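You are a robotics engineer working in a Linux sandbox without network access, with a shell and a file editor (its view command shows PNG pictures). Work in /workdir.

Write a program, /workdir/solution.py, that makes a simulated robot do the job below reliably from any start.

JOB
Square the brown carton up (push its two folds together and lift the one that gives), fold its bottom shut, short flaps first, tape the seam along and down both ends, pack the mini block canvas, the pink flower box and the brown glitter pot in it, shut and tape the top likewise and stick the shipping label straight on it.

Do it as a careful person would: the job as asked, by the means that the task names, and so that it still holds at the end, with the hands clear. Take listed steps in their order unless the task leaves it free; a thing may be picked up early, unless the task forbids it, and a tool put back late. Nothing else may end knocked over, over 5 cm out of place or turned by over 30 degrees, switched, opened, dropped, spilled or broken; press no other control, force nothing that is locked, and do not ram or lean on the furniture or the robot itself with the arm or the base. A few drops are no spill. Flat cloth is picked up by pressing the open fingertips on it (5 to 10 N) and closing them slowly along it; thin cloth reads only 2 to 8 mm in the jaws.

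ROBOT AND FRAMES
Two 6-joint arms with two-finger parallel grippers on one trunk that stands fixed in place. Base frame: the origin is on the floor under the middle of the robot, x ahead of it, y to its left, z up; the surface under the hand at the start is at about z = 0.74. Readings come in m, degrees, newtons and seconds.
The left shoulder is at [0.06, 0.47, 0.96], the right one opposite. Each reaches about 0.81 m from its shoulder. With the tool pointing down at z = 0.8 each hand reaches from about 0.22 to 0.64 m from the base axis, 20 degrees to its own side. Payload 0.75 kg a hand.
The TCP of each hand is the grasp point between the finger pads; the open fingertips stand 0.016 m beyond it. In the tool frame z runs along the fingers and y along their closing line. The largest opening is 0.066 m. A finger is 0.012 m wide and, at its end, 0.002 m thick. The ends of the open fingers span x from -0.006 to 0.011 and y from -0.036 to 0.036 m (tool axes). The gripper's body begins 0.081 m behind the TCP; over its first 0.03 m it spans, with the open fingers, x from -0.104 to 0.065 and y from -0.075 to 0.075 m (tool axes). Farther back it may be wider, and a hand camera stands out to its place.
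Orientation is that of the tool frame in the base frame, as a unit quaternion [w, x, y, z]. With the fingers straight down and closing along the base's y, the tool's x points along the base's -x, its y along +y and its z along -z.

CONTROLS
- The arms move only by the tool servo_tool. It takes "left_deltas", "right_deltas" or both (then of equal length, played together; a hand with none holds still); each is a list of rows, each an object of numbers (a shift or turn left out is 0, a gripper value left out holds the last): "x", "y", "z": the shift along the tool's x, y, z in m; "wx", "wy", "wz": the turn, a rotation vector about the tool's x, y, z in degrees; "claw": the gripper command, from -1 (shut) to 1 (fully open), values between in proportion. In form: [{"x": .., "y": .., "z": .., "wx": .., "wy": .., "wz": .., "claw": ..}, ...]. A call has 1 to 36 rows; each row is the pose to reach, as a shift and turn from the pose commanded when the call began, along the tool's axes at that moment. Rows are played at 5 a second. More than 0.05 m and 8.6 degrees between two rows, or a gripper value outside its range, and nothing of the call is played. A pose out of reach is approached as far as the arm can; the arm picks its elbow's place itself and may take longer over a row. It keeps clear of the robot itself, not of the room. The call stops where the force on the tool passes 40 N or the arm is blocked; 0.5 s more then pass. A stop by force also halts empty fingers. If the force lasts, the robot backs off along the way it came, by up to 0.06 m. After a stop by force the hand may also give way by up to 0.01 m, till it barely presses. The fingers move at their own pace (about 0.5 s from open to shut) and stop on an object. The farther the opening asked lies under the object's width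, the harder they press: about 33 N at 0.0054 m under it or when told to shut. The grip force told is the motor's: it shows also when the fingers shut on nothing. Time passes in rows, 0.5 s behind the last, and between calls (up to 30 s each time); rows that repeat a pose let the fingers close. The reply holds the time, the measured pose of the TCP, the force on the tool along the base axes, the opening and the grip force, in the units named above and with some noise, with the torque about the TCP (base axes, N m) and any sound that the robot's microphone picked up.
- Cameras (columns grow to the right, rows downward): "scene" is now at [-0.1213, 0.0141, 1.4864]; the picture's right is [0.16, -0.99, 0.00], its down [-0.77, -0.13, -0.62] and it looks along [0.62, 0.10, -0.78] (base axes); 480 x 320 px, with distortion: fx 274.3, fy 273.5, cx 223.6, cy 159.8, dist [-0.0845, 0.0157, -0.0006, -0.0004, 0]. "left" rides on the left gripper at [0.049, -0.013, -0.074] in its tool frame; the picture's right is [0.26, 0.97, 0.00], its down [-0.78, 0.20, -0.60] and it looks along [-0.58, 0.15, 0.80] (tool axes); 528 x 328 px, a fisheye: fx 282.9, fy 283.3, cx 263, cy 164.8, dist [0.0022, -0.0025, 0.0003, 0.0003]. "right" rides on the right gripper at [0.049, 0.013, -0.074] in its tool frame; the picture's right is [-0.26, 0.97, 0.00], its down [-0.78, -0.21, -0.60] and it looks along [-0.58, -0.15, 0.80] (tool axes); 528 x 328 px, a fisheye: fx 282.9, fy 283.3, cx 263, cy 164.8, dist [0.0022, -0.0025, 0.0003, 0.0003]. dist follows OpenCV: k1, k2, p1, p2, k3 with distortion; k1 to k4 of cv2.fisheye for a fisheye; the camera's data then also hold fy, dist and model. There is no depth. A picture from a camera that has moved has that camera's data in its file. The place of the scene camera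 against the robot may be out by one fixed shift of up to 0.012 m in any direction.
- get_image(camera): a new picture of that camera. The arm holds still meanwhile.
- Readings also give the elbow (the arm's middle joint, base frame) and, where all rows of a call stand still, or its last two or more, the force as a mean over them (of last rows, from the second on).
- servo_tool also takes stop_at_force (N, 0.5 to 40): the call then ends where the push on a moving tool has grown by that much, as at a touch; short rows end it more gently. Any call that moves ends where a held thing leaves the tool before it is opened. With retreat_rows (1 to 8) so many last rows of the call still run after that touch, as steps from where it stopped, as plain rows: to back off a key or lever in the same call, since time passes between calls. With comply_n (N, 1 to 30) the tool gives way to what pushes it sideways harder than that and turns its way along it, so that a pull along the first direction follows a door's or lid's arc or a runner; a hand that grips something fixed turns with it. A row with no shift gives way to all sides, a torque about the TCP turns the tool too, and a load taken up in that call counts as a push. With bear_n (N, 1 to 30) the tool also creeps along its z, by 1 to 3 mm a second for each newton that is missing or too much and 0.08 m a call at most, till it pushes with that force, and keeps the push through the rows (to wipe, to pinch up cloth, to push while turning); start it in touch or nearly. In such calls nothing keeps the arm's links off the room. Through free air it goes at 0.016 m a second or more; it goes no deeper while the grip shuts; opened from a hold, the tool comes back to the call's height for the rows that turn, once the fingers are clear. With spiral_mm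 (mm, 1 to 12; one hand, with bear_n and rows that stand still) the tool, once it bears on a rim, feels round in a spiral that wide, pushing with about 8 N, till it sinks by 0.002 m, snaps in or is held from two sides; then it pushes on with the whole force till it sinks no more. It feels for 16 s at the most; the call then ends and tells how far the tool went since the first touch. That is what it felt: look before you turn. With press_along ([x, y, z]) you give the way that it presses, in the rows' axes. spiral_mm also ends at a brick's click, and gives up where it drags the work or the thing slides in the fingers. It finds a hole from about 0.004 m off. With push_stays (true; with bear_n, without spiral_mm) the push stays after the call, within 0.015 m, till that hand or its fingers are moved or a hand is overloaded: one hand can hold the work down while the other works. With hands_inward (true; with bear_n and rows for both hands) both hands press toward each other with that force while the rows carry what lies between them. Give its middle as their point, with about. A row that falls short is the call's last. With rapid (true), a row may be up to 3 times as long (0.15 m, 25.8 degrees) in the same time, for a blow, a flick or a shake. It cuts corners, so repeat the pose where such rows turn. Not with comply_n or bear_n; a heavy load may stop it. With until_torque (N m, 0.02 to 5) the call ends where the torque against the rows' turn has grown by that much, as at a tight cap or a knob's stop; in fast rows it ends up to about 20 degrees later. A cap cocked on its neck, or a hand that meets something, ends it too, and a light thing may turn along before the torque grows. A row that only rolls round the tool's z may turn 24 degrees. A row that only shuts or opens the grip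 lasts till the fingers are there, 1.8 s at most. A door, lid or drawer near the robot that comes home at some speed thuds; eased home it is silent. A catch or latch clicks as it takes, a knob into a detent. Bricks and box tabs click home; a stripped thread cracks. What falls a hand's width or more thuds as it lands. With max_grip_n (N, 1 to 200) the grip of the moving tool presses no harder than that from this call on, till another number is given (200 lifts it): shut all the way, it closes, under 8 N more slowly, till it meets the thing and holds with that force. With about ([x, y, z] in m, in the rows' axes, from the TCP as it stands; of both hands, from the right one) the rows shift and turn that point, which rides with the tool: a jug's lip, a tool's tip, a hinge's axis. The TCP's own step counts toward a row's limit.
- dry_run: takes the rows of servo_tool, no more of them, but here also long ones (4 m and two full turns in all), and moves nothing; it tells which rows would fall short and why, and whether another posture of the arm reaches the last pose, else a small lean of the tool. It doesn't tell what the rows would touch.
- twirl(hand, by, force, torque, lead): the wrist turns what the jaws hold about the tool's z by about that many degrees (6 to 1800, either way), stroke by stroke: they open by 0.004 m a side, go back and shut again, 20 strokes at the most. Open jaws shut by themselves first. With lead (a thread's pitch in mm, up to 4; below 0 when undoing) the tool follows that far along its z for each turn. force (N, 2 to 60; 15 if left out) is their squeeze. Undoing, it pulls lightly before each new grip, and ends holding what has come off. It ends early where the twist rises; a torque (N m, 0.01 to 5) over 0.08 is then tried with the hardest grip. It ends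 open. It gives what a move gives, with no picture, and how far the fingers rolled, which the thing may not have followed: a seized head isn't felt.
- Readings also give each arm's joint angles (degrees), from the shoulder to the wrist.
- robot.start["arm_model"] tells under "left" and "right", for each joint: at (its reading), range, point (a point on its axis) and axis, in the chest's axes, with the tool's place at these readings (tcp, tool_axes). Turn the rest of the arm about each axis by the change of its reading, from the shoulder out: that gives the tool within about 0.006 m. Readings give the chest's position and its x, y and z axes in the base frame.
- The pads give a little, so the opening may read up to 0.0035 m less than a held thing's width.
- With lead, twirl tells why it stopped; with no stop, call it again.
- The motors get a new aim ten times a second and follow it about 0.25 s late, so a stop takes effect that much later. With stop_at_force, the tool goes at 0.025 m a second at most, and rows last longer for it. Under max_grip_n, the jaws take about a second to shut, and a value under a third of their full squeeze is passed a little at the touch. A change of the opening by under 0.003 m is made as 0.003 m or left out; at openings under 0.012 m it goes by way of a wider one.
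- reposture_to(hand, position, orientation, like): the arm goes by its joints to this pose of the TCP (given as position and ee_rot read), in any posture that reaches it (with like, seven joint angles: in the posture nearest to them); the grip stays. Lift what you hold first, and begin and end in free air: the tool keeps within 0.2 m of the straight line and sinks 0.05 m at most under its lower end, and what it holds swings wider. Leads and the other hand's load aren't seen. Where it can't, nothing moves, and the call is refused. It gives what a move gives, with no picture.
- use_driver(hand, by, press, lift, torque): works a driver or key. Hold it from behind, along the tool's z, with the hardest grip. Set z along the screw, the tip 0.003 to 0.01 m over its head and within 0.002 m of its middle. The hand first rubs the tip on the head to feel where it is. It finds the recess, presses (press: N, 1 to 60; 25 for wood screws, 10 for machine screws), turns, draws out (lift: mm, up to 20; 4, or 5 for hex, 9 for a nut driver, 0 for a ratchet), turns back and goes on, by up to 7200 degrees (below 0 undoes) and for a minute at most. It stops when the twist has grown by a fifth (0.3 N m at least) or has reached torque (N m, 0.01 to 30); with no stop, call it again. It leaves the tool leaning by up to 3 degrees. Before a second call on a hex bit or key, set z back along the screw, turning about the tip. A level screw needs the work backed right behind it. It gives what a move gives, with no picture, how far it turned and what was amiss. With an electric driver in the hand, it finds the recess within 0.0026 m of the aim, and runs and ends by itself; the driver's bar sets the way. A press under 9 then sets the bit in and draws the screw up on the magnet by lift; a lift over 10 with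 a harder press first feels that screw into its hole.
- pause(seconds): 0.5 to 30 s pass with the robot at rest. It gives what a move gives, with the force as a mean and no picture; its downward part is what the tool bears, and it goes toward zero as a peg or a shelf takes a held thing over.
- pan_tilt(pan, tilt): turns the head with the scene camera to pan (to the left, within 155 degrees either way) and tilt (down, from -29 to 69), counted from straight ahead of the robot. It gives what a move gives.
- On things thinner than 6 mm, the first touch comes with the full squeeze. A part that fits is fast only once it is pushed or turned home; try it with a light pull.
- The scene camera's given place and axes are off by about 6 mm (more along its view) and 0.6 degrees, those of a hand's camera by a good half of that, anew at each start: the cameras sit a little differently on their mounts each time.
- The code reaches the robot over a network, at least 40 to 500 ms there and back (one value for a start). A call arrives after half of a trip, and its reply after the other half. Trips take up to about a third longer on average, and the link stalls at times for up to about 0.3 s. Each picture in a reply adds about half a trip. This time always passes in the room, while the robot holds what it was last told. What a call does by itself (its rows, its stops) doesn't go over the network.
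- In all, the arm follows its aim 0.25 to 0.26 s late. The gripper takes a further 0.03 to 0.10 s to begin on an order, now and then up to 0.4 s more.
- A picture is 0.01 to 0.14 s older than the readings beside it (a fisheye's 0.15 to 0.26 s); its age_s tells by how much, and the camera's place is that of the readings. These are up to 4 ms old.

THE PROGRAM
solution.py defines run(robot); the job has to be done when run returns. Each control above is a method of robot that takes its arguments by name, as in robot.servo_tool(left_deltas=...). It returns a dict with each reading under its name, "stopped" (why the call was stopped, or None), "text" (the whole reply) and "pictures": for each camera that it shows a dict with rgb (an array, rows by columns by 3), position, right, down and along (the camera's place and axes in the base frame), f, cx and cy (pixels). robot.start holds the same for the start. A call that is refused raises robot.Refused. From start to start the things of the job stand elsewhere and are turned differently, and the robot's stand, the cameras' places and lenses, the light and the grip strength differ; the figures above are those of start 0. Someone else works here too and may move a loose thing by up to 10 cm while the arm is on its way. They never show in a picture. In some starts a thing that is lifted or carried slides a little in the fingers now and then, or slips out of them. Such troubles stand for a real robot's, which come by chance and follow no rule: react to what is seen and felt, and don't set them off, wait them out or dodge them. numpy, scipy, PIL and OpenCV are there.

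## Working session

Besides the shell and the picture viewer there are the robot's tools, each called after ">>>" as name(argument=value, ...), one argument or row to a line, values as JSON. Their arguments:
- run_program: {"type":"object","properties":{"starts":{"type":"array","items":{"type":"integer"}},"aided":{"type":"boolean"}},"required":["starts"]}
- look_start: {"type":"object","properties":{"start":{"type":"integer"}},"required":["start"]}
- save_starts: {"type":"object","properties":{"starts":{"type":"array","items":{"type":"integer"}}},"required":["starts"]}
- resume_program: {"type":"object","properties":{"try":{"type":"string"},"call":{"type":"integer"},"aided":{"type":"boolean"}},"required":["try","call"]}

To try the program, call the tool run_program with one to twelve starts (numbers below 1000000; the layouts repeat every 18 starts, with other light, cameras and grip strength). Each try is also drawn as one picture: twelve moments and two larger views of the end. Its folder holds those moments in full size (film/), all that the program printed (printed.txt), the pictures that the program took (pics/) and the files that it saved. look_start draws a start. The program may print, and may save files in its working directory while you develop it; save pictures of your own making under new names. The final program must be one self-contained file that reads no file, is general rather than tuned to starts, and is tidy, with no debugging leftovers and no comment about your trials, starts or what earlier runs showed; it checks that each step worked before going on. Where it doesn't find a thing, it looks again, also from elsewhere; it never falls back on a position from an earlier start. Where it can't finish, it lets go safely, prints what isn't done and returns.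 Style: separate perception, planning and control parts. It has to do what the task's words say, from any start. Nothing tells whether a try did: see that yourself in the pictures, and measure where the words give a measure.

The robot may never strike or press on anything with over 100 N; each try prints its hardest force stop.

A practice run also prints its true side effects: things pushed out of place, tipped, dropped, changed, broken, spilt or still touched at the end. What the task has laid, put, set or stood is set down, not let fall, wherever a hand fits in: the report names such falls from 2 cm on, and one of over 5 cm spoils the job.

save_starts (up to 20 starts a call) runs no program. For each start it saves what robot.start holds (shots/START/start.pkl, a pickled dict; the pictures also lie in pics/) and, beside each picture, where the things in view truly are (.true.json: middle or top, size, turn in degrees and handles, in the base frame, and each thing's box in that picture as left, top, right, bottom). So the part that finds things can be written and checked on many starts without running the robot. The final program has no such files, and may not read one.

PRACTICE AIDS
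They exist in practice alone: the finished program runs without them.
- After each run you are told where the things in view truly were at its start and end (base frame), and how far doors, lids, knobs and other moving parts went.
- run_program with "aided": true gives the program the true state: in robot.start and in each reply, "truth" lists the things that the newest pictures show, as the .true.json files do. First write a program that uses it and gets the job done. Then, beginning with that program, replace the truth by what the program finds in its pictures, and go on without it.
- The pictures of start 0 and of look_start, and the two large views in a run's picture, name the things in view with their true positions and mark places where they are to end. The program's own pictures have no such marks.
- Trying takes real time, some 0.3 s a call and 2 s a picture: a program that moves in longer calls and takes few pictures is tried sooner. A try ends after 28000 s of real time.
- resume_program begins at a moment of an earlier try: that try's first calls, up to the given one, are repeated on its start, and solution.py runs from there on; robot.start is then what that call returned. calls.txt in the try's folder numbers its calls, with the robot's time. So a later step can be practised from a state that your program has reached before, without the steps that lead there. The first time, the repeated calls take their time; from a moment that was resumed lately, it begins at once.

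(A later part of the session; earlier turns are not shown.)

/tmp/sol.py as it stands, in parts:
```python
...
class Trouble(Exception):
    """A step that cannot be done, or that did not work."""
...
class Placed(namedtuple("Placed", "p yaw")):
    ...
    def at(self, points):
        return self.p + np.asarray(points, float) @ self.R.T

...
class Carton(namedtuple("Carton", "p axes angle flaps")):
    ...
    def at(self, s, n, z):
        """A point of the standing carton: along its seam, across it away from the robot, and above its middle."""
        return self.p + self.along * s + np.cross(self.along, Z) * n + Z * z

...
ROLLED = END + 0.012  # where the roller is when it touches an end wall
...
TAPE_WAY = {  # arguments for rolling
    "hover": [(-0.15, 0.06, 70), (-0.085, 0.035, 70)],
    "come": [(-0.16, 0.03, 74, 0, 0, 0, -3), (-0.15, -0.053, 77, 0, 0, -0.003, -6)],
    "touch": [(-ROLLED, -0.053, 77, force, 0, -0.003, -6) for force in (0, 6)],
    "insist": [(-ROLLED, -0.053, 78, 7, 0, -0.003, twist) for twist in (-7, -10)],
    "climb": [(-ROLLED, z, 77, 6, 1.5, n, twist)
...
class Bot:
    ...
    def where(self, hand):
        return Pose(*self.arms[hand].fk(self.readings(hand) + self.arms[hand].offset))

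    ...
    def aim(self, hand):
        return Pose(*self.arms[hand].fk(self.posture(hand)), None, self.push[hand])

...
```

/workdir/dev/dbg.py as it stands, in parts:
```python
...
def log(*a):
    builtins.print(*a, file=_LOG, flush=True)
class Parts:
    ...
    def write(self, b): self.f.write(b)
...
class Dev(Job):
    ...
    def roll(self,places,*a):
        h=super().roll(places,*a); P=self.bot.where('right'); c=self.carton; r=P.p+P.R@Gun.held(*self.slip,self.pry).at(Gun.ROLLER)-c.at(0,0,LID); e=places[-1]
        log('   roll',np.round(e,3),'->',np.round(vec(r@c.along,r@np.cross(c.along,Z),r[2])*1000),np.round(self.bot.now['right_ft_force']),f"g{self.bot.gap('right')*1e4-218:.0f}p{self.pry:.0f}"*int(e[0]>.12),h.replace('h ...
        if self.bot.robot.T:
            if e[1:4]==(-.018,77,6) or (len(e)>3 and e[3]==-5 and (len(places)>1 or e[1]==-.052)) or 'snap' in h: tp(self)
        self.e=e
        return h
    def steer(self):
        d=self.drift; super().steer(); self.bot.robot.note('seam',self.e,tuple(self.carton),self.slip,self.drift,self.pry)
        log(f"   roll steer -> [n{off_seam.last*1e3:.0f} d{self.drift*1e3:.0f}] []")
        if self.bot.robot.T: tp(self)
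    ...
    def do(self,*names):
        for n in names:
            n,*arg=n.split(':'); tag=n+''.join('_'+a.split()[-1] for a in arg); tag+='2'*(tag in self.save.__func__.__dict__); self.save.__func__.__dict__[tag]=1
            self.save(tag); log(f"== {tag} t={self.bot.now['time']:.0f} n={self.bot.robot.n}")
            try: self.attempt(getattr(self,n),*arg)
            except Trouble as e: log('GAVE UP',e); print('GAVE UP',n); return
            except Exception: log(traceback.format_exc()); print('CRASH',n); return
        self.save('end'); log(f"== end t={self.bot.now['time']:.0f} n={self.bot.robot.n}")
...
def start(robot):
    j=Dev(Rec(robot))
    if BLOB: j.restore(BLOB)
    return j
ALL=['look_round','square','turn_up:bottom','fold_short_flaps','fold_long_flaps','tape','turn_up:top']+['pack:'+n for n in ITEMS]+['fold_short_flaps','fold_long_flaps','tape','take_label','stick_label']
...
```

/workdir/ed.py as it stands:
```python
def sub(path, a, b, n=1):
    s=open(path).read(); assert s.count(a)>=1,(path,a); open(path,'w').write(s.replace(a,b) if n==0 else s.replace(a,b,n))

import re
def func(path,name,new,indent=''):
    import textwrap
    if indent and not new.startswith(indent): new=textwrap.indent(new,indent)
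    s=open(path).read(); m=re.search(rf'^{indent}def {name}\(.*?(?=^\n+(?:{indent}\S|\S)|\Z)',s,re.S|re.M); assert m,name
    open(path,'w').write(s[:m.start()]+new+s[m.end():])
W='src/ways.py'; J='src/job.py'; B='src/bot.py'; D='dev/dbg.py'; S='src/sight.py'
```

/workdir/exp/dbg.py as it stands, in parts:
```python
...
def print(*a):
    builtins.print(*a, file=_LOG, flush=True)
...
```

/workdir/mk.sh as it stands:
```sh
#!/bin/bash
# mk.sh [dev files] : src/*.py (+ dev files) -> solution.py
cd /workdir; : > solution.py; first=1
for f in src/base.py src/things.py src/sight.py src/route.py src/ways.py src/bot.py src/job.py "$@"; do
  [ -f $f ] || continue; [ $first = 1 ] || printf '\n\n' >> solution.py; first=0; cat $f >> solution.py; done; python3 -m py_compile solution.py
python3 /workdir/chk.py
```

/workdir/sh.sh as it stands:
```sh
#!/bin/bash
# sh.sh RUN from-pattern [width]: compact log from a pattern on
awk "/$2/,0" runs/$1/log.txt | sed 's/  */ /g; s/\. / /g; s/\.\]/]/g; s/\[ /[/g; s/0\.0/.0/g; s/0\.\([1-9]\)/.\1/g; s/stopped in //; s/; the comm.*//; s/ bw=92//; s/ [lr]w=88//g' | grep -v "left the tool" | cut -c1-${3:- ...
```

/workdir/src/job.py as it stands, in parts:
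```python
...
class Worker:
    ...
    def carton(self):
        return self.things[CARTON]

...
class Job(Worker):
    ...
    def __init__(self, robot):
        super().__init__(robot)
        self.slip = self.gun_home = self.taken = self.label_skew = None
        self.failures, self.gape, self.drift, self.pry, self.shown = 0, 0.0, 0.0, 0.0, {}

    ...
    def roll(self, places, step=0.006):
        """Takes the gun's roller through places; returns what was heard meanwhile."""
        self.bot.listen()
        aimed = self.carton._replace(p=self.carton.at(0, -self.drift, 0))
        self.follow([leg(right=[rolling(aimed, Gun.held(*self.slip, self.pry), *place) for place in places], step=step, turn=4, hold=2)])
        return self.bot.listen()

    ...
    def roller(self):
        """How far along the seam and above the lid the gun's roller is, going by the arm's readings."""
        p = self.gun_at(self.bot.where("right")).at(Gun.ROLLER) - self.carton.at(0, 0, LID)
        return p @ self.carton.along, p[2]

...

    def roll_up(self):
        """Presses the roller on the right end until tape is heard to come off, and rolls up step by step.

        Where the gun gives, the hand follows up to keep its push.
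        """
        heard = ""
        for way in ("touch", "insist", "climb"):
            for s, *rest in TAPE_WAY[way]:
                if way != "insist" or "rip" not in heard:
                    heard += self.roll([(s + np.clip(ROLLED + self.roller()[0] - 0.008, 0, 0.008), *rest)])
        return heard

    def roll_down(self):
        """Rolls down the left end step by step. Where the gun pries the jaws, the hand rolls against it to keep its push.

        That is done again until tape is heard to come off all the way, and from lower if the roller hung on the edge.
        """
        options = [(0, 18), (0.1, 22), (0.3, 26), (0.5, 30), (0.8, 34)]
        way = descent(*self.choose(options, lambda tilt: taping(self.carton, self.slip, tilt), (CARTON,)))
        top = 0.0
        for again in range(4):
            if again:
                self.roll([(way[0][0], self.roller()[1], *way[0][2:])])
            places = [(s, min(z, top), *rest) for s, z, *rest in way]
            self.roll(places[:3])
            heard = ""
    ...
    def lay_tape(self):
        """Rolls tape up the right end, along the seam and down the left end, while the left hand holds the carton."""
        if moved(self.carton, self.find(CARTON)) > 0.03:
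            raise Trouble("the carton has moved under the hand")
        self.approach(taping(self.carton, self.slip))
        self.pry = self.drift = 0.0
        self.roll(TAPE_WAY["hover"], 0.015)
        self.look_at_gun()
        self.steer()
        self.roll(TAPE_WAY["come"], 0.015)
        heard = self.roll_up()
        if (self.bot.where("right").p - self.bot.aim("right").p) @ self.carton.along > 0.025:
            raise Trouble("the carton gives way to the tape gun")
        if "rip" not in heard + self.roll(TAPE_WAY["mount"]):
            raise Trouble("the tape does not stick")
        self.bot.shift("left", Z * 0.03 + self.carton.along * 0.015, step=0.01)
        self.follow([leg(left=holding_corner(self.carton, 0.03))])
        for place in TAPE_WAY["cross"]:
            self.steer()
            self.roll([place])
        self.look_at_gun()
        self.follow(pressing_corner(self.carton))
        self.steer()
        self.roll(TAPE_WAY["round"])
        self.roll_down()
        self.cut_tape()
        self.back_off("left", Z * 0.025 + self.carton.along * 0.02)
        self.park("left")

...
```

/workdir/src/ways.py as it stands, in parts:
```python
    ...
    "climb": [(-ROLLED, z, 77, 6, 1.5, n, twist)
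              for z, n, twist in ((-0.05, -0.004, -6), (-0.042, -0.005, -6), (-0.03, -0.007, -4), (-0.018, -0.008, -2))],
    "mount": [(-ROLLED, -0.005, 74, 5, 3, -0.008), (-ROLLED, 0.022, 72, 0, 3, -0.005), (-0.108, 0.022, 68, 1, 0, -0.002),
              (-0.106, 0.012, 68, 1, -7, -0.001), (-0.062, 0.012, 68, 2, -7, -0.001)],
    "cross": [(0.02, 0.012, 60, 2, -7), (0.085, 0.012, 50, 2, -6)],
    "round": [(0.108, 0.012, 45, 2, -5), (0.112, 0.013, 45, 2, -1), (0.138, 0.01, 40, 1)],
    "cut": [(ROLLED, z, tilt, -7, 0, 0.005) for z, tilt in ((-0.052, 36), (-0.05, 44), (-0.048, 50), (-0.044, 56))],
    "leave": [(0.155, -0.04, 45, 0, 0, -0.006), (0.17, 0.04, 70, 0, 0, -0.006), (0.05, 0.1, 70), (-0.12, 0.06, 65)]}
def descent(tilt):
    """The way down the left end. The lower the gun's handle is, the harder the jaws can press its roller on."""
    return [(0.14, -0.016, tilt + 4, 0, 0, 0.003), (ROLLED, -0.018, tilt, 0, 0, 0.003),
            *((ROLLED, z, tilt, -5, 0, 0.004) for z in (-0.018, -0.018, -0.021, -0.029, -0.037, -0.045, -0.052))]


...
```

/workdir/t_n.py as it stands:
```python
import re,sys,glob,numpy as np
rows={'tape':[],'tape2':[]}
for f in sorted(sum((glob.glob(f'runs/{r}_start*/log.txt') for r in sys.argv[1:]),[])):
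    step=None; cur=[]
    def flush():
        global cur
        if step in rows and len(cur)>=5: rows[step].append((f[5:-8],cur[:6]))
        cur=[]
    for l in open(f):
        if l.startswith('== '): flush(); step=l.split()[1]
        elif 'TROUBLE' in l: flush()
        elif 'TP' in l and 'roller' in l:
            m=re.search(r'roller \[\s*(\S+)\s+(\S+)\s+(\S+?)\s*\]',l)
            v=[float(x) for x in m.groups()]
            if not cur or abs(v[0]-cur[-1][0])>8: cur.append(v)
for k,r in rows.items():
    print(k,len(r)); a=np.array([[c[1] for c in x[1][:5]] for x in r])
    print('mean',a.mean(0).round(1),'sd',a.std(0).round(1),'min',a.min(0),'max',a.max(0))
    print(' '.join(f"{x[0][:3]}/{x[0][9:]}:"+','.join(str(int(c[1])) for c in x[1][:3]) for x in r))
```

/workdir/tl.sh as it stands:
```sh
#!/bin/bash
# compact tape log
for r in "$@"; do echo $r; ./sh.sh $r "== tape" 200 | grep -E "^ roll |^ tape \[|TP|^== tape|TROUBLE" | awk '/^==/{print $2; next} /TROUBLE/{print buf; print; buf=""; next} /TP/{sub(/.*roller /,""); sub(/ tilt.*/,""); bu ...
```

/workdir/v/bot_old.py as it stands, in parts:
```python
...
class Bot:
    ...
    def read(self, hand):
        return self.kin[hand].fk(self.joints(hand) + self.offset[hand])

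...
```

```bash
cd /workdir && cp -r src old/src132 && python3 - <<'E'
from ed import *
sub(W,"((-0.05, -0.004, -6), (-0.042, -0.005, -6), (-0.03, -0.007, -4), (-0.018, -0.008, -2))]","((-0.05, -0.005, -6), (-0.042, -0.007, -6), (-0.03, -0.009, -4), (-0.018, -0.011, -2))]")
sub(W,"""[(-ROLLED, -0.005, 74, 5, 3, -0.008), (-ROLLED, 0.022, 72, 0, 3, -0.005), (-0.108, 0.022, 68, 1, 0, -0.002),
              (-0.106, 0.012, 68, 1, -7, -0.001), (-0.062, 0.012, 68, 2, -7, -0.001)],
    "cross": [(0.02, 0.012, 60, 2, -7), (0.085, 0.012, 50, 2, -6)],
    "round": [(0.108, 0.012, 45, 2, -5), (0.112, 0.013, 45, 2, -1), (0.138, 0.01, 40, 1)],""",
"""[(-ROLLED, -0.005, 74, 5, 3, -0.011), (-ROLLED, 0.022, 72, 0, 3, -0.009), (-0.108, 0.022, 68, 1, 0, -0.007),
              (-0.106, 0.012, 68, 1, -7, -0.006), (-0.062, 0.012, 68, 2, -7, -0.006)],
    "cross": [(0.02, 0.012, 60, 2, -7, -0.004), (0.085, 0.012, 50, 2, -6, -0.003)],
    "round": [(0.108, 0.012, 45, 2, -5, -0.003), (0.112, 0.013, 45, 2, -1, -0.003), (0.138, 0.01, 40, 1, 0, -0.002)],""")
sub(W,"""[(0.14, -0.016, tilt + 4, 0, 0, 0.003), (ROLLED, -0.018, tilt, 0, 0, 0.003),
            *((ROLLED, z, tilt, -5, 0, 0.004) for""","""[(0.14, -0.016, tilt + 4, 0, 0, 0.001), (ROLLED, -0.018, tilt, 0, 0, 0.001),
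            *((ROLLED, z, tilt, -5, 0, 0.002) for""")
sub(W,"[(ROLLED, z, tilt, -7, 0, 0.005) for","[(ROLLED, z, tilt, -7, 0, 0.003) for")
sub(J,"self.carton.at(0, -self.drift, 0))","self.carton.at(0, self.sidestep - self.drift, 0))")
sub(J,"self.failures, self.gape, self.drift, self.pry, self.shown = 0, 0.0, 0.0, 0.0, {}","self.gape = self.drift = self.sidestep = self.pry = 0.0\n        self.failures, self.shown = 0, {}")
func(J,'roll_up','''    def roll_up(self):
        """Presses the roller on the right end until tape is heard to come off, and rolls up step by step.

        Where the gun gives, the hand follows up to keep its push.
        """
        self.roll(TAPE_WAY["come"], 0.015)
        heard = ""
        for way in ("touch", "insist", "climb"):
            for s, *rest in TAPE_WAY[way]:
                if way != "insist" or "rip" not in heard:
                    heard += self.roll([(s + np.clip(ROLLED + self.roller()[0] - 0.008, 0, 0.008), *rest)])
        if (self.bot.where("right").p - self.bot.aim("right").p) @ self.carton.along > 0.025:
            raise Trouble("the carton gives way to the tape gun")

    def start_strip(self):
        """Rolls up the right end and onto the lid; again, more to one side, unless the tape is heard to run over the edge."""
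        for self.sidestep in (0.0, -0.007, 0.007):
            self.roll_up()
            heard = self.roll(TAPE_WAY["mount"])
            if "rip" in heard and "snap" not in heard:
                return
            self.roll(TAPE_WAY["hover"][-1:], 0.015)
            self.steer()
        raise Trouble("the tape does not stick")
''','    ')
sub(J,'''        self.roll(TAPE_WAY["come"], 0.015)
        heard = self.roll_up()
        if (self.bot.where("right").p - self.bot.aim("right").p) @ self.carton.along > 0.025:
            raise Trouble("the carton gives way to the tape gun")
        if "rip" not in heard + self.roll(TAPE_WAY["mount"]):
            raise Trouble("the tape does not stick")
''','''        self.start_strip()
''')
s=open(J).read(); print(s.count("self.pry = self.drift = 0.0")); open(J,'w').write(s.replace("self.pry = self.drift = 0.0","self.pry = self.drift = self.sidestep = 0.0"))
E
grep -h "roll \[-0.062" runs/12[367]*/log.txt runs/132*/log.txt | grep -c snap; cat res.sh res2.sh; sed -n '/^class Dev/,/^def start/p' dev/dbg.py | cut -c1-220
```

```text
2
2
#!/bin/bash
# res.sh runfolder step devfile : builds solution.py to go on from that step of that run; prints the call number
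cd /workdir; python3 - "$1" "$2" <<'P'
import sys,pickle,zlib,base64
raw=open(f'runs/{sys.argv[1]}/state_{sys.argv[2]}.pkl','rb').read(); n=pickle.loads(raw)['n']
open('dev/_state.py','w').write(f'BASE={n}; BLOB={base64.b64encode(zlib.compress(raw))!r}\n'); print('call',n)
P
./mk.sh dev/dbg.py dev/_state.py ${3:-dev/x.py}
#!/bin/bash
# res2.sh run tag : builds a program that goes on from that step to the end
cd /workdir; python3 - "$2" > dev/_x.py <<'P'
import sys
T='look_round square turn_up_bottom fold_short_flaps fold_long_flaps tape turn_up_top pack_canvas pack_box pack_pot fold_short_flaps2 fold_long_flaps2 tape2 take_label stick_label'.split()
k=T.index(sys.argv[1].replace('open','square'))
print(f'TRIES=2\ndef run(robot):\n    j=start(robot); j.save.__func__.__dict__.update(dict.fromkeys({T[:k]!r},1)); j.do(*ALL[{k}:])')
P
./res.sh $1 $2 dev/_x.py
class Dev(Job):
    loud=False; probe=False
    def spot(self,name,shot,*a,**k):
        out=super().spot(name,shot,*a,**k); old,(t,sc),fe=locate.last; self.bot.robot.note('spot',name,type(old).__name__,tuple(old),tuple(t),sc)
        log(f"   see n={self.bot.robot.n} {name[-6:]}{'*' if fe else ''} {t.p[:2]} {t.yaw:.0f} s{sc:.2f}"+against(self.bot.robot.last,name,t)+('' if out else ' MISS'))
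        return out
    def true_held(self):
        P=self.bot.where('right'); g=self.bot.robot.last.get('red tape gun')
        if not g: return None
        c=P.R.T@(g['centre']-P.p); d=P.R.T@(np.array(g['centre'])-g['handles'][0])
        return Gun(c,tool(0,math.degrees(math.atan2(d[2],-d[0]))).T)
    def look_at_gun(self,*a):
        ok=super().look_at_gun(); a=self.true_held()
        if a: self.bot.robot.note('held',tuple(a),tuple(self.bot.where('right'))[:2])
        log('   gun slip',np.round(self.slip*(1000,1,1)),round(self.drift*1000),a and f"true lean {math.degrees(math.atan2(a.R[2,0],-a.R[0,0]))-35:.0f} {np.round((a.R.T@a.p+Gun.GRIP)*1000)}"); return ok
    def sure(self,*a):
        v=super().sure(*a); log(f'   sure {v:.2f}',truebox(self.bot.robot.last)[2]); return v
    def recognise(self,*c):
        super().recognise(*c); t=self.carton; log(f"   recognised n={self.bot.robot.n} {getattr(t,'up','flat')} {t.p[:2]} {t.yaw:.0f} a{getattr(t,'angle',0):.0f}"+against(self.bot.robot.last,CARTON,t)); return t
    def recover(self):
        import sys; e=sys.exc_info()[1]; isinstance(e,Trouble) or log(traceback.format_exc()); log(f'TROUBLE n={self.bot.robot.n} t={self.bot.now["time"]:.0f}',e); print('trouble:',str(e)[:60]); super().recover(); log(f'
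    def roll(self,places,*a):
        h=super().roll(places,*a); P=self.bot.where('right'); c=self.carton; r=P.p+P.R@Gun.held(*self.slip,self.pry).at(Gun.ROLLER)-c.at(0,0,LID); e=places[-1]
        log('   roll',np.round(e,3),'->',np.round(vec(r@c.along,r@np.cross(c.along,Z),r[2])*1000),np.round(self.bot.now['right_ft_force']),f"g{self.bot.gap('right')*1e4-218:.0f}p{self.pry:.0f}"*int(e[0]>.12),h.replace('h
        if self.bot.robot.T:
            if e[1:4]==(-.018,77,6) or (len(e)>3 and e[3]==-5 and (len(places)>1 or e[1]==-.052)) or 'snap' in h: tp(self)
        self.e=e
        return h
    def steer(self):
        d=self.drift; super().steer(); self.bot.robot.note('seam',self.e,tuple(self.carton),self.slip,self.drift,self.pry)
        log(f"   roll steer -> [n{off_seam.last*1e3:.0f} d{self.drift*1e3:.0f}] []")
        if self.bot.robot.T: tp(self)
    def feel_table(self,h,p):
        v=super().feel_table(h,p); log('   lift',h,round(v*1000,1)); return v
    def follow(self,plan,**k):
        for i,l in enumerate(plan):
            super().follow([l],**k)
            if self.loud: st(self.bot,f'leg{i}',list(l.ways))
    def choose(self,options,make,ignore=()):
        options=list(options)
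        t0=time.time(); v,a=self.planner.best(options,make,ignore); log('   choose',round(v,2),[x.p[:2].tolist()+[round(x.yaw)] if hasattr(x,'yaw') else x for x in a],f'{time.time()-t0:.0f}s')
        return super().choose([(0,*a)],make,ignore)
    def make_room(self):
        if BLOB and getattr(self,'roomy',0): return
        super().make_room(); self.roomy=1; self.save('open')
    def peek(self,tag='',cam='scene'):
        self.bot.picture(cam); c,M,s=truebox(self.bot.robot.last); log('   peek',tag,c,s)
    def save(self,tag):
        d={k:v for k,v in vars(self).items() if k not in('bot','planner') and not callable(v)}
        def enc(v): return {k:enc(x) for k,x in v.items()} if isinstance(v,dict) else [enc(x) for x in v] if isinstance(v,list) else ('@',type(v).__name__,tuple(v)) if hasattr(v,'_fields') else v
        pickle.dump(dict(n=self.bot.robot.n+BASE,vars=enc(d),obst=list(self.planner.things),arms={h:np.r_[a.offset,a.shoulder-Arm(h).shoulder,a.mount] for h,a in self.bot.arms.items()}),open(f'state_{tag}.pkl','wb'))
    def restore(self,blob):
        S=pickle.loads(zlib.decompress(base64.b64decode(blob)))
        def dec(v): return {k:dec(x) for k,x in v.items()} if isinstance(v,dict) else [dec(x) for x in v] if isinstance(v,list) else globals()[v[1]](*v[2]) if isinstance(v,tuple) and v and isinstance(v[0],str) and v[0]==
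        vars(self).update(dec(S['vars'])); self.bot.arms.update({h:Arm(h,e) for h,e in S['arms'].items()})
        for n,t in self.things.items():
            if n in S['obst']: self.note(n,t)
    def do(self,*names):
        for n in names:
            n,*arg=n.split(':'); tag=n+''.join('_'+a.split()[-1] for a in arg); tag+='2'*(tag in self.save.__func__.__dict__); self.save.__func__.__dict__[tag]=1
            self.save(tag); log(f"== {tag} t={self.bot.now['time']:.0f} n={self.bot.robot.n}")
            try: self.attempt(getattr(self,n),*arg)
            except Trouble as e: log('GAVE UP',e); print('GAVE UP',n); return
            except Exception: log(traceback.format_exc()); print('CRASH',n); return
        self.save('end'); log(f"== end t={self.bot.now['time']:.0f} n={self.bot.robot.n}")
BASE=0; BLOB=None
def start(robot):
```

```bash
cd /workdir && cat > dev/_x.py <<'E'
TRIES=4
def start_strip(self):
    for self.sidestep in (0.016, 0.0, -0.007):
        self.roll_up()
        heard = self.roll(TAPE_WAY["mount"])
        if "rip" in heard and "snap" not in heard:
            return
        log('RESTART')
        self.roll(TAPE_WAY["hover"][-1:], 0.015)
        self.steer()
    raise Trouble("the tape does not stick")
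Dev.start_strip=start_strip
def run(robot):
    j=start(robot); j.do(*ALL)
E
./mk.sh dev/dbg.py dev/_x.py
```

```text
METHOD OUTSIDE CLASS start_strip
```

>>> run_program(
  starts=[65,68],
  aided=true,
)

```text
start 65: the program ran to its end; ended at 1776 s after 847 calls; force stops 0; side effects: none; picture: runs/133_start65/film.png
truly, at the start (base frame, m): brown carton middle [0.385, -0.14, 0.742], turned -90.0 degrees; mini block canvas middle [0.359, 0.153, 0.757], turned -93.0 degrees; brown carton inside top [0.335, -0.14, 0.823], turned -90.0 degrees; pink flower box middle [0.273, 0.181, 0.757], turned 6.0 degrees; brown glitter pot middle [0.399, 0.065, 0.76], turned -119.0 degrees; shipping label middle [0.495, 0.125, 0.815], turned -90.0 degrees; brown carton left wall middle [0.385, -0.11, 0.748], turned to 2.0 degrees (shut 90.0, open 0.0); brown carton left bottom flap middle [0.293, -0.11, 0.748], turned to 0.0 degrees (shut 90.0, open 0.0); brown carton front bottom flap middle [0.289, -0.14, 0.742], turned to 0.0 degrees (shut 90.0, open 0.0); brown carton back wall middle [0.385, -0.3, 0.751], turned to 178.0 degrees (shut 90.0, open 0.0); brown carton left top flap middle [0.477, -0.11, 0.748], turned to 0.0 degrees (shut 90.0, open 0.0); brown carton front top flap middle [0.481, -0.14, 0.742], turned to 0.0 degrees (shut 90.0, open 0.0); brown carton back bottom flap middle [0.289, -0.3, 0.751], turned to 0.0 degrees (shut 90.0, open 0.0); brown carton back top flap middle [0.481, -0.3, 0.751], turned to 0.0 degrees (shut 90.0, open 0.0); label feeder middle [0.521, 0.125, 0.777], turned -90.0 degrees; carton leaflet middle [0.709, -0.22, 0.873], turned -90.0 degrees
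truly, at the end (base frame, m): brown carton middle [0.458, -0.178, 0.797], turned -69.0 degrees; shipping label middle [0.348, -0.22, 0.855], turned -160.0 degrees; red tape gun middle [0.433, -0.567, 0.769], turned 13.0 degrees; brown carton right top flap middle [0.408, -0.277, 0.846], turned to 94.5 degrees (shut 90.0, open 0.0); brown carton right wall middle [0.424, -0.315, 0.797], turned to 87.6 degrees (shut 90.0, open 0.0); brown carton back top flap middle [0.346, -0.228, 0.853], turned to 90.3 degrees (shut 90.0, open 0.0); brown carton back wall middle [0.308, -0.243, 0.797], turned to 92.4 degrees (shut 90.0, open 0.0); label feeder middle [0.521, 0.125, 0.777], turned -90.0 degrees; brown carton front top flap middle [0.42, -0.192, 0.853], turned to 90.4 degrees (shut 90.0, open 0.0); brown carton left top flap middle [0.359, -0.143, 0.845], turned to 96.1 degrees (shut 90.0, open 0.0)
truly, parts that move: brown carton left wall turns from 90 (shut) to 0 (open) degrees: 2 at the start, 2 to 135 on the way, 87.6 at the end; brown carton left bottom flap turns from 90 (shut) to 0 (open) degrees: 0 at the start, 0 to 164.7 on the way, 89.8 at the end; brown carton front bottom flap turns from 90 (shut) to 0 (open) degrees: 0 at the start, -0.8 to 90.5 on the way, 90 at the end; brown carton back wall turns from 90 (shut) to 0 (open) degrees: 178 at the start, 45 to 178 on the way, 92.4 at the end; brown carton left top flap turns from 90 (shut) to 0 (open) degrees: 0 at the start, 0 to 163.2 on the way, 96.1 at the end; brown carton front top flap turns from 90 (shut) to 0 (open) degrees: 0 at the start, -1.2 to 90.4 on the way, 90.4 at the end; brown carton back bottom flap turns from 90 (shut) to 0 (open) degrees: 0 at the start, -1.4 to 90.5 on the way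, 90 at the end; brown carton back top flap turns from 90 (shut) to 0 (open) degrees: 0 at the start, -1.8 to 90.4 on the way, 90.3 at the end
trouble: the tape is not all on
trouble: a hand was stopped (stopped in row 4 (right hand): the held

start 68: the program ran to its end; ended at 1417 s after 713 calls; force stops 0; side effects: none; picture: runs/133_start68/film.png
truly, at the start (base frame, m): mini block canvas middle [0.342, 0.115, 0.757], turned -80.0 degrees; brown carton inside top [0.395, -0.087, 0.823], turned -109.0 degrees; pink flower box middle [0.476, 0.231, 0.757], turned 53.0 degrees; brown glitter pot middle [0.446, 0.129, 0.76], turned 141.0 degrees; shipping label middle [0.598, 0.183, 0.815], turned -107.0 degrees; brown carton left bottom flap middle [0.364, -0.044, 0.748], turned to 0.0 degrees (shut 90.0, open 0.0); brown carton front bottom flap middle [0.35, -0.072, 0.742], turned to 0.0 degrees (shut 90.0, open 0.0); brown carton left wall middle [0.451, -0.074, 0.748], turned to 2.0 degrees (shut 90.0, open 0.0); brown carton back bottom flap middle [0.298, -0.223, 0.751], turned to 0.0 degrees (shut 90.0, open 0.0); brown carton back wall middle [0.39, -0.254, 0.751], turned to 178.0 degrees (shut 90.0, open 0.0); brown carton left top flap middle [0.539, -0.105, 0.748], turned to 0.0 degrees (shut 90.0, open 0.0); brown carton front top flap middle [0.533, -0.134, 0.742], turned to 0.0 degrees (shut 90.0, open 0.0); brown carton back top flap middle [0.481, -0.285, 0.751], turned to 0.0 degrees (shut 90.0, open 0.0); label feeder middle [0.623, 0.175, 0.777], turned -107.0 degrees
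truly, at the end (base frame, m): brown carton middle [0.462, -0.163, 0.797], turned -72.0 degrees; shipping label middle [0.353, -0.198, 0.855], turned -160.0 degrees; red tape gun middle [0.469, -0.487, 0.769], turned 16.0 degrees; brown carton right top flap middle [0.406, -0.26, 0.847], turned to 93.6 degrees (shut 90.0, open 0.0); brown carton right wall middle [0.419, -0.298, 0.797], turned to 87.6 degrees (shut 90.0, open 0.0); brown carton back top flap middle [0.347, -0.207, 0.853], turned to 90.3 degrees (shut 90.0, open 0.0); brown carton back wall middle [0.308, -0.219, 0.797], turned to 92.4 degrees (shut 90.0, open 0.0); brown carton front top flap middle [0.423, -0.176, 0.853], turned to 90.4 degrees (shut 90.0, open 0.0); label feeder middle [0.623, 0.175, 0.777], turned -107.0 degrees; brown carton left top flap middle [0.365, -0.123, 0.844], turned to 97.8 degrees (shut 90.0, open 0.0); brown carton left wall middle [0.351, -0.085, 0.797], turned to 87.6 degrees (shut 90.0, open 0.0)
truly, parts that move: brown carton left bottom flap turns from 90 (shut) to 0 (open) degrees: 0 at the start, 0 to 165.1 on the way, 89.7 at the end; brown carton front bottom flap turns from 90 (shut) to 0 (open) degrees: 0 at the start, -0.4 to 90.5 on the way, 90 at the end; brown carton left wall turns from 90 (shut) to 0 (open) degrees: 2 at the start, 2 to 135 on the way, 87.6 at the end; brown carton back bottom flap turns from 90 (shut) to 0 (open) degrees: 0 at the start, -0.8 to 90.5 on the way, 90 at the end; brown carton back wall turns from 90 (shut) to 0 (open) degrees: 178 at the start, 45 to 178 on the way, 92.4 at the end; brown carton left top flap turns from 90 (shut) to 0 (open) degrees: 0 at the start, 0 to 164.8 on the way, 97.8 at the end; brown carton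 front top flap turns from 90 (shut) to 0 (open) degrees: 0 at the start, -1.2 to 90.5 on the way, 90.4 at the end; brown carton back top flap turns from 90 (shut) to 0 (open) degrees: 0 at the start, -1.8 to 90.4 on the way, 90.3 at the end
```

```bash
cd /workdir && ./tl.sh 133_start65 133_start68 | grep -v "^$" | sed -E 's/\|-1[0-9][0-9] [-0-9]+ -[345][0-9] ?(r?)/\1./g; s/\|1[0-9][0-9] [-0-9]+ -[0-9]+ g[-0-9]+p[0-9]+ ?(r*S*)/\1./g' | cut -c1-520; grep -E "inside|TROUBLE|pot" runs/133_start65/log.txt | tail -22 | cut -c1-120
```

```text
133_start65
tape
|-85 2 38|n5 d2[-78 9 34].r...|-110 13 -25|-109 12 -14 [-124 23 -15]|-57 9 12 Sr[-67 14 11]|-85 15 36|n14 d1[-86 16 33][-151 2 -53].r...|-113 -3 -26 r|-112 -4 -13 r[-120 1 -16]|-58 -4 13 rrr|n-4 d2[-66 -2 11]|27 -5 10 rr|n-5 d2[17 -4 10]|97 -3 7 rr|n-3 d2[88 -4 9]|143 -3 10 g-1p0r.[124 -4 0]..S.[86 5 15]...[82 7 8]|n3 d3[82 7 8]..[85 8 39]......[83 6 7]|n4 d6[83 6 7]..[84 6 40]......[83 4 7]|n2 d6[83 4 7]..[85 6 39]......[82 4 7]|n-1 d3[82 4 7]|93 2 -37 g-1p18|88 3 -32 g-1p18|83 4 -28 g-1p18|81 6 -24 g-1p18 r|-119 
 [64 62 62 62 62 60 62 61 61 61 62][25 27 27 4 0 0 1 0 0 0 -1 1][85 78 54 53 53 49 50 50 1 0 0 2]
TROUBLE n=339 t=697 the tape is not all on
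|-85 2 40|n7 d4[-77 9 36].r...|-110 11 -25|-110 9 -14 [-121 18 -16]|-59 7 12 Sr[-65 10 11]|-85 14 37 r|n16 d4[-87 16 35][-151 -2 -53].r...|-112 -4 -25 r|-112 -5 -13 r[-120 0 -16]|-57 -9 12 rr|n-9 d1[-66 -7 11]|27 -4 10 rrr|n-5 d-0[16 -3 10]|95 -3 6 rr|n-2 d1[86 -4 9]|144 -2 11 g-1p0r.[130 -9 -20]..r..r..[131 -10 -54]|n-3 d-4[131 -10 -54].r.[129 -2 -24]....r..[131 -4 -59].S.[132 -5 -56]|-118 1 62 
 [65 63 61 61 61 61 62 62 62 61 63][65 62 43 32 29 27 27 27 27 0 1 -1][74 71 47 47 46 43 48 50 -1 0 0 0]
tape2
|-85 2 38|n5 d4[-77 5 38].r...|-112 7 -28|-108 5 -16 [-121 14 -14]|-54 6 9|-87 13 35 Sr[-92 20 36]|n16 d4[-92 20 36][-157 -2 -49].r...r.|-111 -9 -14 r[-122 -1 -13]|-55 -10 8 rr|n-10 d0[-67 -8 11]|30 -7 5 rrr|n-9 d-5[20 -7 10]|98 -1 2 rr|n-5 d-7[86 -1 10]|143 5 9 g-1p0r.[131 1 -20]..r..r..[130 1 -55]|n-1 d-10[130 1 -55].r.[130 5 -23]....r..[130 4 -54].S.[132 3 -52]|-121 3 62 
 [63 62 63 63 61 60 61 62 62 61 61][56 55 51 29 28 26 27 27 26 23 24 22][69 68 41 43 41 44 42 43 35 36 34 36]
133_start68
tape
|-84 0 37|n5 d3[-77 9 35]......|-104 11 -26|-104 10 -14 [-122 22 -16]|-63 9 14|-86 16 35|n16 d3[-80 23 31].r...|-101 -5 -27 r|-101 -6 -14 r[-122 6 -19]|-63 -8 12 r|n-5 d3[-85 10 11]|26 -8 9 rrr|n-5 d3[2 9 11]|95 -8 5 rr|n-4 d1[72 7 10]|143 -4 8 g2p0 rr.[129 -4 -38]..r....[130 -2 -70]|n-3 d-4[130 -2 -70].r.[130 3 -39].r.....[129 2 -70].S.[133 -2 -68]|-120 3 61 
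 [66 63 63 63 61 62 62 62 62 61 62][65 61 36 34 33 30 30 29 27 1 0 -1][87 89 90 67 70 65 69 66 57 0 -1 0]
tape2
|-84 -0 36|n2 d2[-75 4 36]......|-105 7 -28|-105 6 -16 [-121 17 -15]|-58 5 10|-85 14 33|n17 d3[-83 22 32].r...|-99 -10 -29 r|-99 -12 -16 r[-120 5 -17]|-61 -10 13 rr|n-8 d1[-70 2 12]|27 -7 10 rrr|n-7 d-2[18 1 10]|94 -4 6 rr|n-3 d-3[84 4 9]|143 -1 9 g2p0 rr.[131 2 -31]...r..S.r[131 0 -62]|n-6 d-12[131 0 -62].S.r[133 5 -36]...r..S.r[131 5 -65].S.[134 1 -65]|-121 1 61 
 [65 63 63 62 63 62 60 62 61 61 61][60 58 33 31 30 28 27 27 27 24 23 21][84 82 73 48 45 41 40 37 36 30 30 28]
TROUBLE n=339 t=697 the tape is not all on
   see n=489 er pot [0.418 0.243] -120 s0.82 err[-2.  8.  0.] 0
   inside teal 40
   inside pink 30
   inside orange 16
   see n=522 er pot [0.418 0.243] -120 s0.82 err[-2.  8.  0.] 0
TROUBLE n=541 t=1116 a hand was stopped (stopped in row 4 (right hand): the held thing left the tool; the commanded pose
   inside teal 38
   inside pink 30
   inside orange 15
   see n=565 er pot [0.418 0.243] -120 s0.82 err[-2.  8.  0.] 0
   inside teal 44
   inside pink 87
   inside orange 29
== pack_pot t=1232 n=596
   see n=598 er pot [0.418 0.243] -120 s0.82 err[-2.  8.  0.] 0
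   see n=600 er pot* [0.42  0.242] -120 s0.80 err[0. 7. 0.] 0
   see n=610 er pot [0.333 0.013] -30 s0.75 err[1. 5. 0.] 0
   see n=612 er pot* [0.331 0.014] -30 s0.74 err[-1.  6.  0.] 0
   inside teal 44
   inside pink 51
   inside orange 54
```

```bash
cd /workdir && ./mk.sh && awk '{l=length($0); if(l>m)m=l; if(l>120)a++; if(l>130)b++; if(l>135)c++} END{print m,a,b,c}' solution.py; python3 -m pyflakes solution.py 2>&1 | head; python3 - <<'E'
import ast,re,collections
src=open('solution.py').read(); t=ast.parse(src)
used=collections.Counter()
defs=[]
for n in ast.walk(t):
    if isinstance(n,ast.Name) and isinstance(n.ctx,ast.Load): used[n.id]+=1
    elif isinstance(n,ast.Attribute) and isinstance(n.ctx,ast.Load): used[n.attr]+=1
    elif isinstance(n,(ast.FunctionDef,ast.ClassDef)): defs.append(n.name)
    elif isinstance(n,ast.Name) and isinstance(n.ctx,ast.Store): defs.append(n.id)
    elif isinstance(n,ast.Attribute) and isinstance(n.ctx,ast.Store): defs.append(n.attr)
    elif isinstance(n,(ast.Import,ast.ImportFrom)): defs+= [a.asname or a.name for a in n.names]
print(sorted({d for d in defs if not used[d]}))
for f in ast.walk(t):
    if isinstance(f,ast.FunctionDef):
        names={n.id for n in ast.walk(f) if isinstance(n,ast.Name) and isinstance(n.ctx,ast.Load)}
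        un=[a.arg for a in f.args.args+f.args.kwonlyargs if a.arg not in names and a.arg not in('self','cls')]
        if un: print('unused arg',f.name,un)
E
grep -n -i -E "trial|start [0-9]|run [0-9]|debug|truth|print\(|open\(" solution.py | cut -c1-160
```

```text
139 80 12 6
python3.13: No module named pyflakes
['BOX', 'CANVAS', 'ROLL', '_', 'least_squares', 'on_level', 'run']
2585:            print(f"Stopped, because {trouble}. Not done: " + ", ".join(words for words, *_ in steps[k:]) + ".")
2587:    print("The job is done.")
```

```bash
cd /workdir && sed -n 1,60p src/base.py; sed -n 308,452p src/job.py
```

```text
"""Erects a carton, tapes its bottom, packs three things, tapes its top and labels it."""
import contextlib
import copy
import itertools
import math
import re
from collections import namedtuple

import cv2
import numpy as np
from scipy.optimize import least_squares
from scipy.spatial.distance import cdist
from scipy.spatial.transform import Rotation

# ======================================================================================
# Geometry
# ======================================================================================

HANDS = ("left", "right")
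OTHER = {"left": "right", "right": "left"}
SIDE = {"left": 1.0, "right": -1.0}
X, Y, Z = np.eye(3)
ZERO = np.zeros(3)
TABLE = 0.74
OPEN = 0.066

# A hand's place and axes, the gap between its fingers (None: as it is) and the force that it exerts.
Pose = namedtuple("Pose", "p R gap push", defaults=(None, ZERO))


class Trouble(Exception):
    """A step that cannot be done, or that did not work."""


def vec(*values):
    return np.array(values, float)


def unit(v):
    v = np.asarray(v, float)
    return v / (np.linalg.norm(v, axis=-1, keepdims=True) + 1e-12)


def sin(deg):
    return math.sin(math.radians(deg))


def cos(deg):
    return math.cos(math.radians(deg))


def wrap(deg, period=360.0):
    return (deg + period / 2) % period - period / 2


def heading(deg):
    return vec(cos(deg), sin(deg), 0)


def bearing(v):
            self.drag_carton(Flat(at_height(self.carton.p + Y * 0.03 * sin(self.carton.angle), TABLE), self.carton.yaw))
        self.make_room()
        gape = self.gape + (0, 0.0007, -0.0007, 0.002, 0)[self.failures]
        options = [(abs(spot) * 3 + k / 10, spot, SQUARING_GOAL + by)
                   for spot in (0, 0.02, -0.02, 0.035, -0.035) for k, by in enumerate((ZERO, Y * 0.015, -Y * 0.012, -X * 0.015))]
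        spot, goal = self.choose(options, lambda *how: squaring(self.carton, *how), ("table", CARTON))
        plan, flat = self.begin(CARTON, lambda flat: squaring(flat, spot, goal, gape=gape)), self.carton
        try:
            self.follow(plan[:1])
            lifts = [self.feel_table(hand, plan[1].ways[hand][0]) for hand in HANDS]
            self.open_up(flat, squaring(flat, spot, goal, lifts, gape)[2:])
            self.note(CARTON, Carton.opened(goal, 90, 88))
        finally:
            self.let_go()
            self.recognise(flat, *(Carton.opened(goal, 90, angle) for angle in range(15, 101, 8)))
        if self.carton.angle < 68:
            raise Trouble("the carton does not stay square")

    def open_up(self, flat, plan):
        try:
            self.follow(plan[:3], despite=STRAINING)
            if self.sure(Carton.opened(flat.fold, flat.yaw, 30), tilted(flat, 12), flat) < 0.1:
                raise Trouble("the right fold does not give")
            self.follow(plan[3:], despite=STRAINING)
        except Trouble:
            self.back_off("left", Z * 0.005, heading(flat.yaw) * 0.04 + Z * 0.05)
            self.follow(unhooking(self.bot.aim("right"), flat.yaw), despite=SPRINGING)
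            raise

    def feel_table(self, hand, pose):
        """How much higher than reckoned the table is for a hand that should just touch it in this pose."""
        self.follow([leg(**{hand: shifted(pose, Z * 0.01)}, step=0.012, hold=2)])
        force = self.bot.now[hand + "_ft_force"][2]
        for z in np.arange(0.006, -0.012, -0.002):
            self.follow([leg(**{hand: shifted(pose, Z * z)}, hold=1)])
            rise = self.bot.now[hand + "_ft_force"][2] - max(force, 3)
            if rise > 7:
                return max(self.bot.where(hand).p[2] - pose.p[2], z + rise / 4500)
        raise Trouble(f"the {hand} hand does not feel the table")

    def shift_carton(self, up, site, least=-0.5):
        """Lifts the carton by its ends and sets it down at a site, with that side up; not if that is worth less than least."""
        carton = self.find(CARTON)
        value, (goal, *how) = best_hug(self.planner, carton, up, site)
        if value < least:
            return False
        plan = self.begin(CARTON, lambda carton: hugging(carton, goal, *how))
        try:
            self.follow(plan)
            self.note(CARTON, goal)
        finally:
            self.let_go()
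            self.recognise(goal, carton._replace(angle=90))
        return True

    def turn_over(self):
        """Gives the carton a quarter turn; if the hands hardly reach for that, they first bring it to a better place."""
        up = NEXT_UP[self.carton.up]
        site = LYING if up == "front" else FOLDING
        if self.shift_carton(up, site, 0.2):
            return
        if up == "front":
            self.shift_carton("bottom", FOLDING)
        elif apart(self.carton.p, LYING_SPOT) > 0.04:
            self.drag_carton(Carton.resting(LYING_SPOT, 92, self.carton.up, self.carton.angle, self.carton.flaps))
        if not self.shift_carton(up, site):
            raise Trouble("the hands have no room or no reach to turn the carton over")

    def turn_up(self, up):
        for _ in range(5):
            if self.carton.up != up:
                self.turn_over()
        if self.carton.up != up:
            raise Trouble("the carton does not turn over")

    def straighten(self, site):
        """Brings the carton to a site, which also squares it, unless it stands square and near there with the site's plans in reach."""
        carton = self.find(CARTON)
        astray = min(apart(carton.p, place) for place in site.places) > 0.04
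        if astray or abs(carton.angle - 90) > 5 or suitability(self.planner, carton, site) < 0.35:
            self.shift_carton(carton.up, site)

    def short_flaps(self):
        return dict(zip(HANDS, self.carton.flaps[self.carton.upper, "short"]))

    def note_short_flap(self, side, angle):
        return self.note(CARTON, self.carton.folded("short", *{**self.short_flaps(), side: angle}.values()))

    def push_short_flap(self, side):
        """Pushes a short flap in; where it jams, the carton shears or slides instead."""
        self.follow(self.begin(CARTON, lambda carton: folding_short(carton, side)), despite=SPRINGING)
        old = self.note_short_flap(side, 45)
        carton = self.recognise(*(old._replace(angle=angle) for angle in ((60, 75, 90, 105, 120) if old.limp else [90])))
        if moved(old, carton) > 0.04 or abs(carton.angle - 89) > 5:
            self.note_short_flap(side, 0)
            raise Trouble(f"the {side} short flap does not give")
        self.note(CARTON, carton._replace(angle=90))
        self.note_short_flap(side, 55)

    def fold_short_flaps(self):
        """Pushes each short flap in and creases it, unless that has been done."""
        self.straighten(FOLDING)
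        for side in HANDS:
            if self.short_flaps()[side] < 50:
                self.push_short_flap(side)
        self.park("left")
        for side in reversed(HANDS):
            if self.short_flaps()[side] < 90:
                self.follow(self.begin(CARTON, lambda carton: creasing(carton, SIDE[side]))[1:], despite=SPRINGING)
                self.note_short_flap(side, 96)
        self.park()
        carton, shot = self.find(CARTON), self.shot("scene")
        angles = [short_flap_angle(shot, carton, SIDE[side]) for side in HANDS]
        if min(angles) < 85 and self.failures < 2:
            self.note(CARTON, carton.folded("short", *angles))
            raise Trouble("a short flap does not stay folded")

    def fold_long_flaps(self):
        self.straighten(TAPING)
        self.follow(self.begin(CARTON, folding_long)[1:], despite=SPRINGING)
        old = self.note(CARTON, self.carton.folded("long", 48, 48))
        self.park()
        carton = self.find(CARTON)
        doubt = 0.3 * (moved(old, carton) > 0.03)
        if self.sure(carton, carton.folded("long", 0, 48), carton.folded("long", 0, 0)) < doubt:
            self.note(CARTON, carton.folded("long", 0, 0))
            raise Trouble("the long flaps are not folded in")

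    def hold_shut(self):
        self.follow(self.begin(CARTON, pressing_shut))
        if self.bot.where("left").p[2] - self.bot.aim("left").p[2] > 0.01:
            raise Trouble("the long flaps do not go down")
        self.note(CARTON, self.carton.folded("long", 90, 90))

    def carry_gun(self, slip):
        """Takes note of how the gun has slipped in the right hand, or with None that it has left it."""
        self.slip = slip
        if slip is None:
            self.bot.bear("right")
            self.planner.load["right"] = np.zeros((0, 3))
        else:
            held = Gun.held(*slip)
            self.bot.bear("right", Gun.WEIGHT, held.at(Gun.CENTRE), held.at(Gun.ROLLER))
            self.planner.load["right"] = np.vstack([block.points(0.03) for block in held.blocks()])
            self.planner.things.pop(GUN, None)
```

```bash
cd /workdir && grep -n -E "CANVAS|\bBOX\b|\bROLL\b|on_level" -A1 src/*.py | cut -c1-170; awk 'length($0)>130{print FILENAME":"FNR": "$0}' src/*.py; grep -n "^# " src/*.py | grep -v "====" | cut -c1-150; sed -n '/def on_level/,/^$/p' src/sight.py
```

```text
src/base.py:261:    def on_level(self, uv, z):
src/base.py-262-        d = self.rays(uv)
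--
src/things.py:213:    HUB, ROLL = disc(vec(0.0365, 0.008, 0.0245), 0.038), cylinder(0.036, 0.007, 0.053, -0.025, 0.025)
src/things.py-214-    ROLLER, GRIP, CENTRE = vec(0.14, -0.051, 0), vec(-0.04, -0.0184, -0.0085), vec(0.03, -0.005, 0)
--
src/ways.py:395:ITEMS = CANVAS, BOX, POT = tuple(Item.SIZES)
src/ways.py-396-SQUARING_GOAL, LYING_SPOT = vec(0.40, -0.06, TABLE), vec(0.41, -0.18, TABLE)
src/job.py:72:         """Looks which of these the carton is like now. Their outlines are much alike, so in doubt it has the side up that it should."""
src/job.py:211:                 arms, head, fit = calibrate(flat, scene, {hand: [Shot(v, self.table[hand]) for v in views[hand]] for hand in HANDS})
src/job.py:384:         """Brings the carton to a site, which also squares it, unless it stands square and near there with the site's plans in reach."""
src/job.py:497:         """If the hand was stopped with the gun at the carton, takes it off so far that the tape tears; the other hand holds on."""
src/job.py:528:         self.follow([leg(right=[rolling(aimed, Gun.held(*self.slip, self.pry), *place) for place in places], step=step, turn=4, hold=2)])
src/job.py:635:             options = [(abs(far - 0.14) + abs(high - 0.06), far, high) for far in (0.14, 0.11, 0.17) for high in (0.06, 0.1, 0.14)]
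src/job.py:723:         self.planner.load["left"] = np.array([heading(label.yaw) * far + heading(label.yaw + 90) * side - Z * sag for side in (-0.04, 0.04)
src/ways.py:71:     return [leg(right=[tip_at(tip + Z * z - heading(yaw) * off, R, SHUT_TIP) for off, z in ((0, 0), (0.006, 0.012), (0.015, 0.06))],
src/ways.py:167:             hands([pushing(a, force=flap_force(a)) for a in angles], [holding(0, counter_force(a)) for a in angles], step=0.01, hold=2),
src/ways.py:186:             leg(right=[pose(gap, -0.025) for gap in np.linspace(0.016, OPEN, 6)] + [pose(OPEN, 0.03), pose(OPEN, 0.12)], step=0.02)]
src/ways.py:197:         return pushing_flap(-away, carton.at(0.04, BOARD / 2 - FLANK, LONG_HINGE), angle, 0.064, np.clip(86 - angle, 10, 76), off, force)
src/ways.py:205:             leg([far(0, 0.038, force=counter_force(a)) for a in angles], [near(a, force=flap_force(a)) for a in angles], step=0.008),
src/base.py:16:# Geometry
src/base.py:27:# A hand's place and axes, the gap between its fingers (None: as it is) and the force that it exerts.
src/bot.py:2:# Control
src/bot.py:5:# Stops that a move may go on after: words in their reason, and how often.
src/job.py:2:# The job
src/job.py:5:# Where each hand's camera looks at the flat carton from, and how the hand is rolled, to show the errors of all joints.
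src/route.py:2:# Planning: reach, clearance and routes
src/route.py:15:# The joint angles along a way, how far they stay inside their ranges (degrees) and how far the arm stays off things (m).
src/route.py:18:# A plan is a list of legs: for each hand that moves its poses, which the hands pass in step; and how fast.
src/sight.py:2:# Perception
src/things.py:2:# The things of the job
src/ways.py:2:# Planning: the ways of the hands for each step
src/ways.py:76:# How far beyond and above its middle the carton is held when it is set down with that side up.
src/ways.py:262:# Each item's tilt across the carton, which sets it beside the middle with the hand in the middle; and the height of its bed.
src/ways.py:391:# Planning: where the work is done
src/ways.py:397:# Places for the carton (x, y and yaw), and the plans that the hands have to reach there.
```

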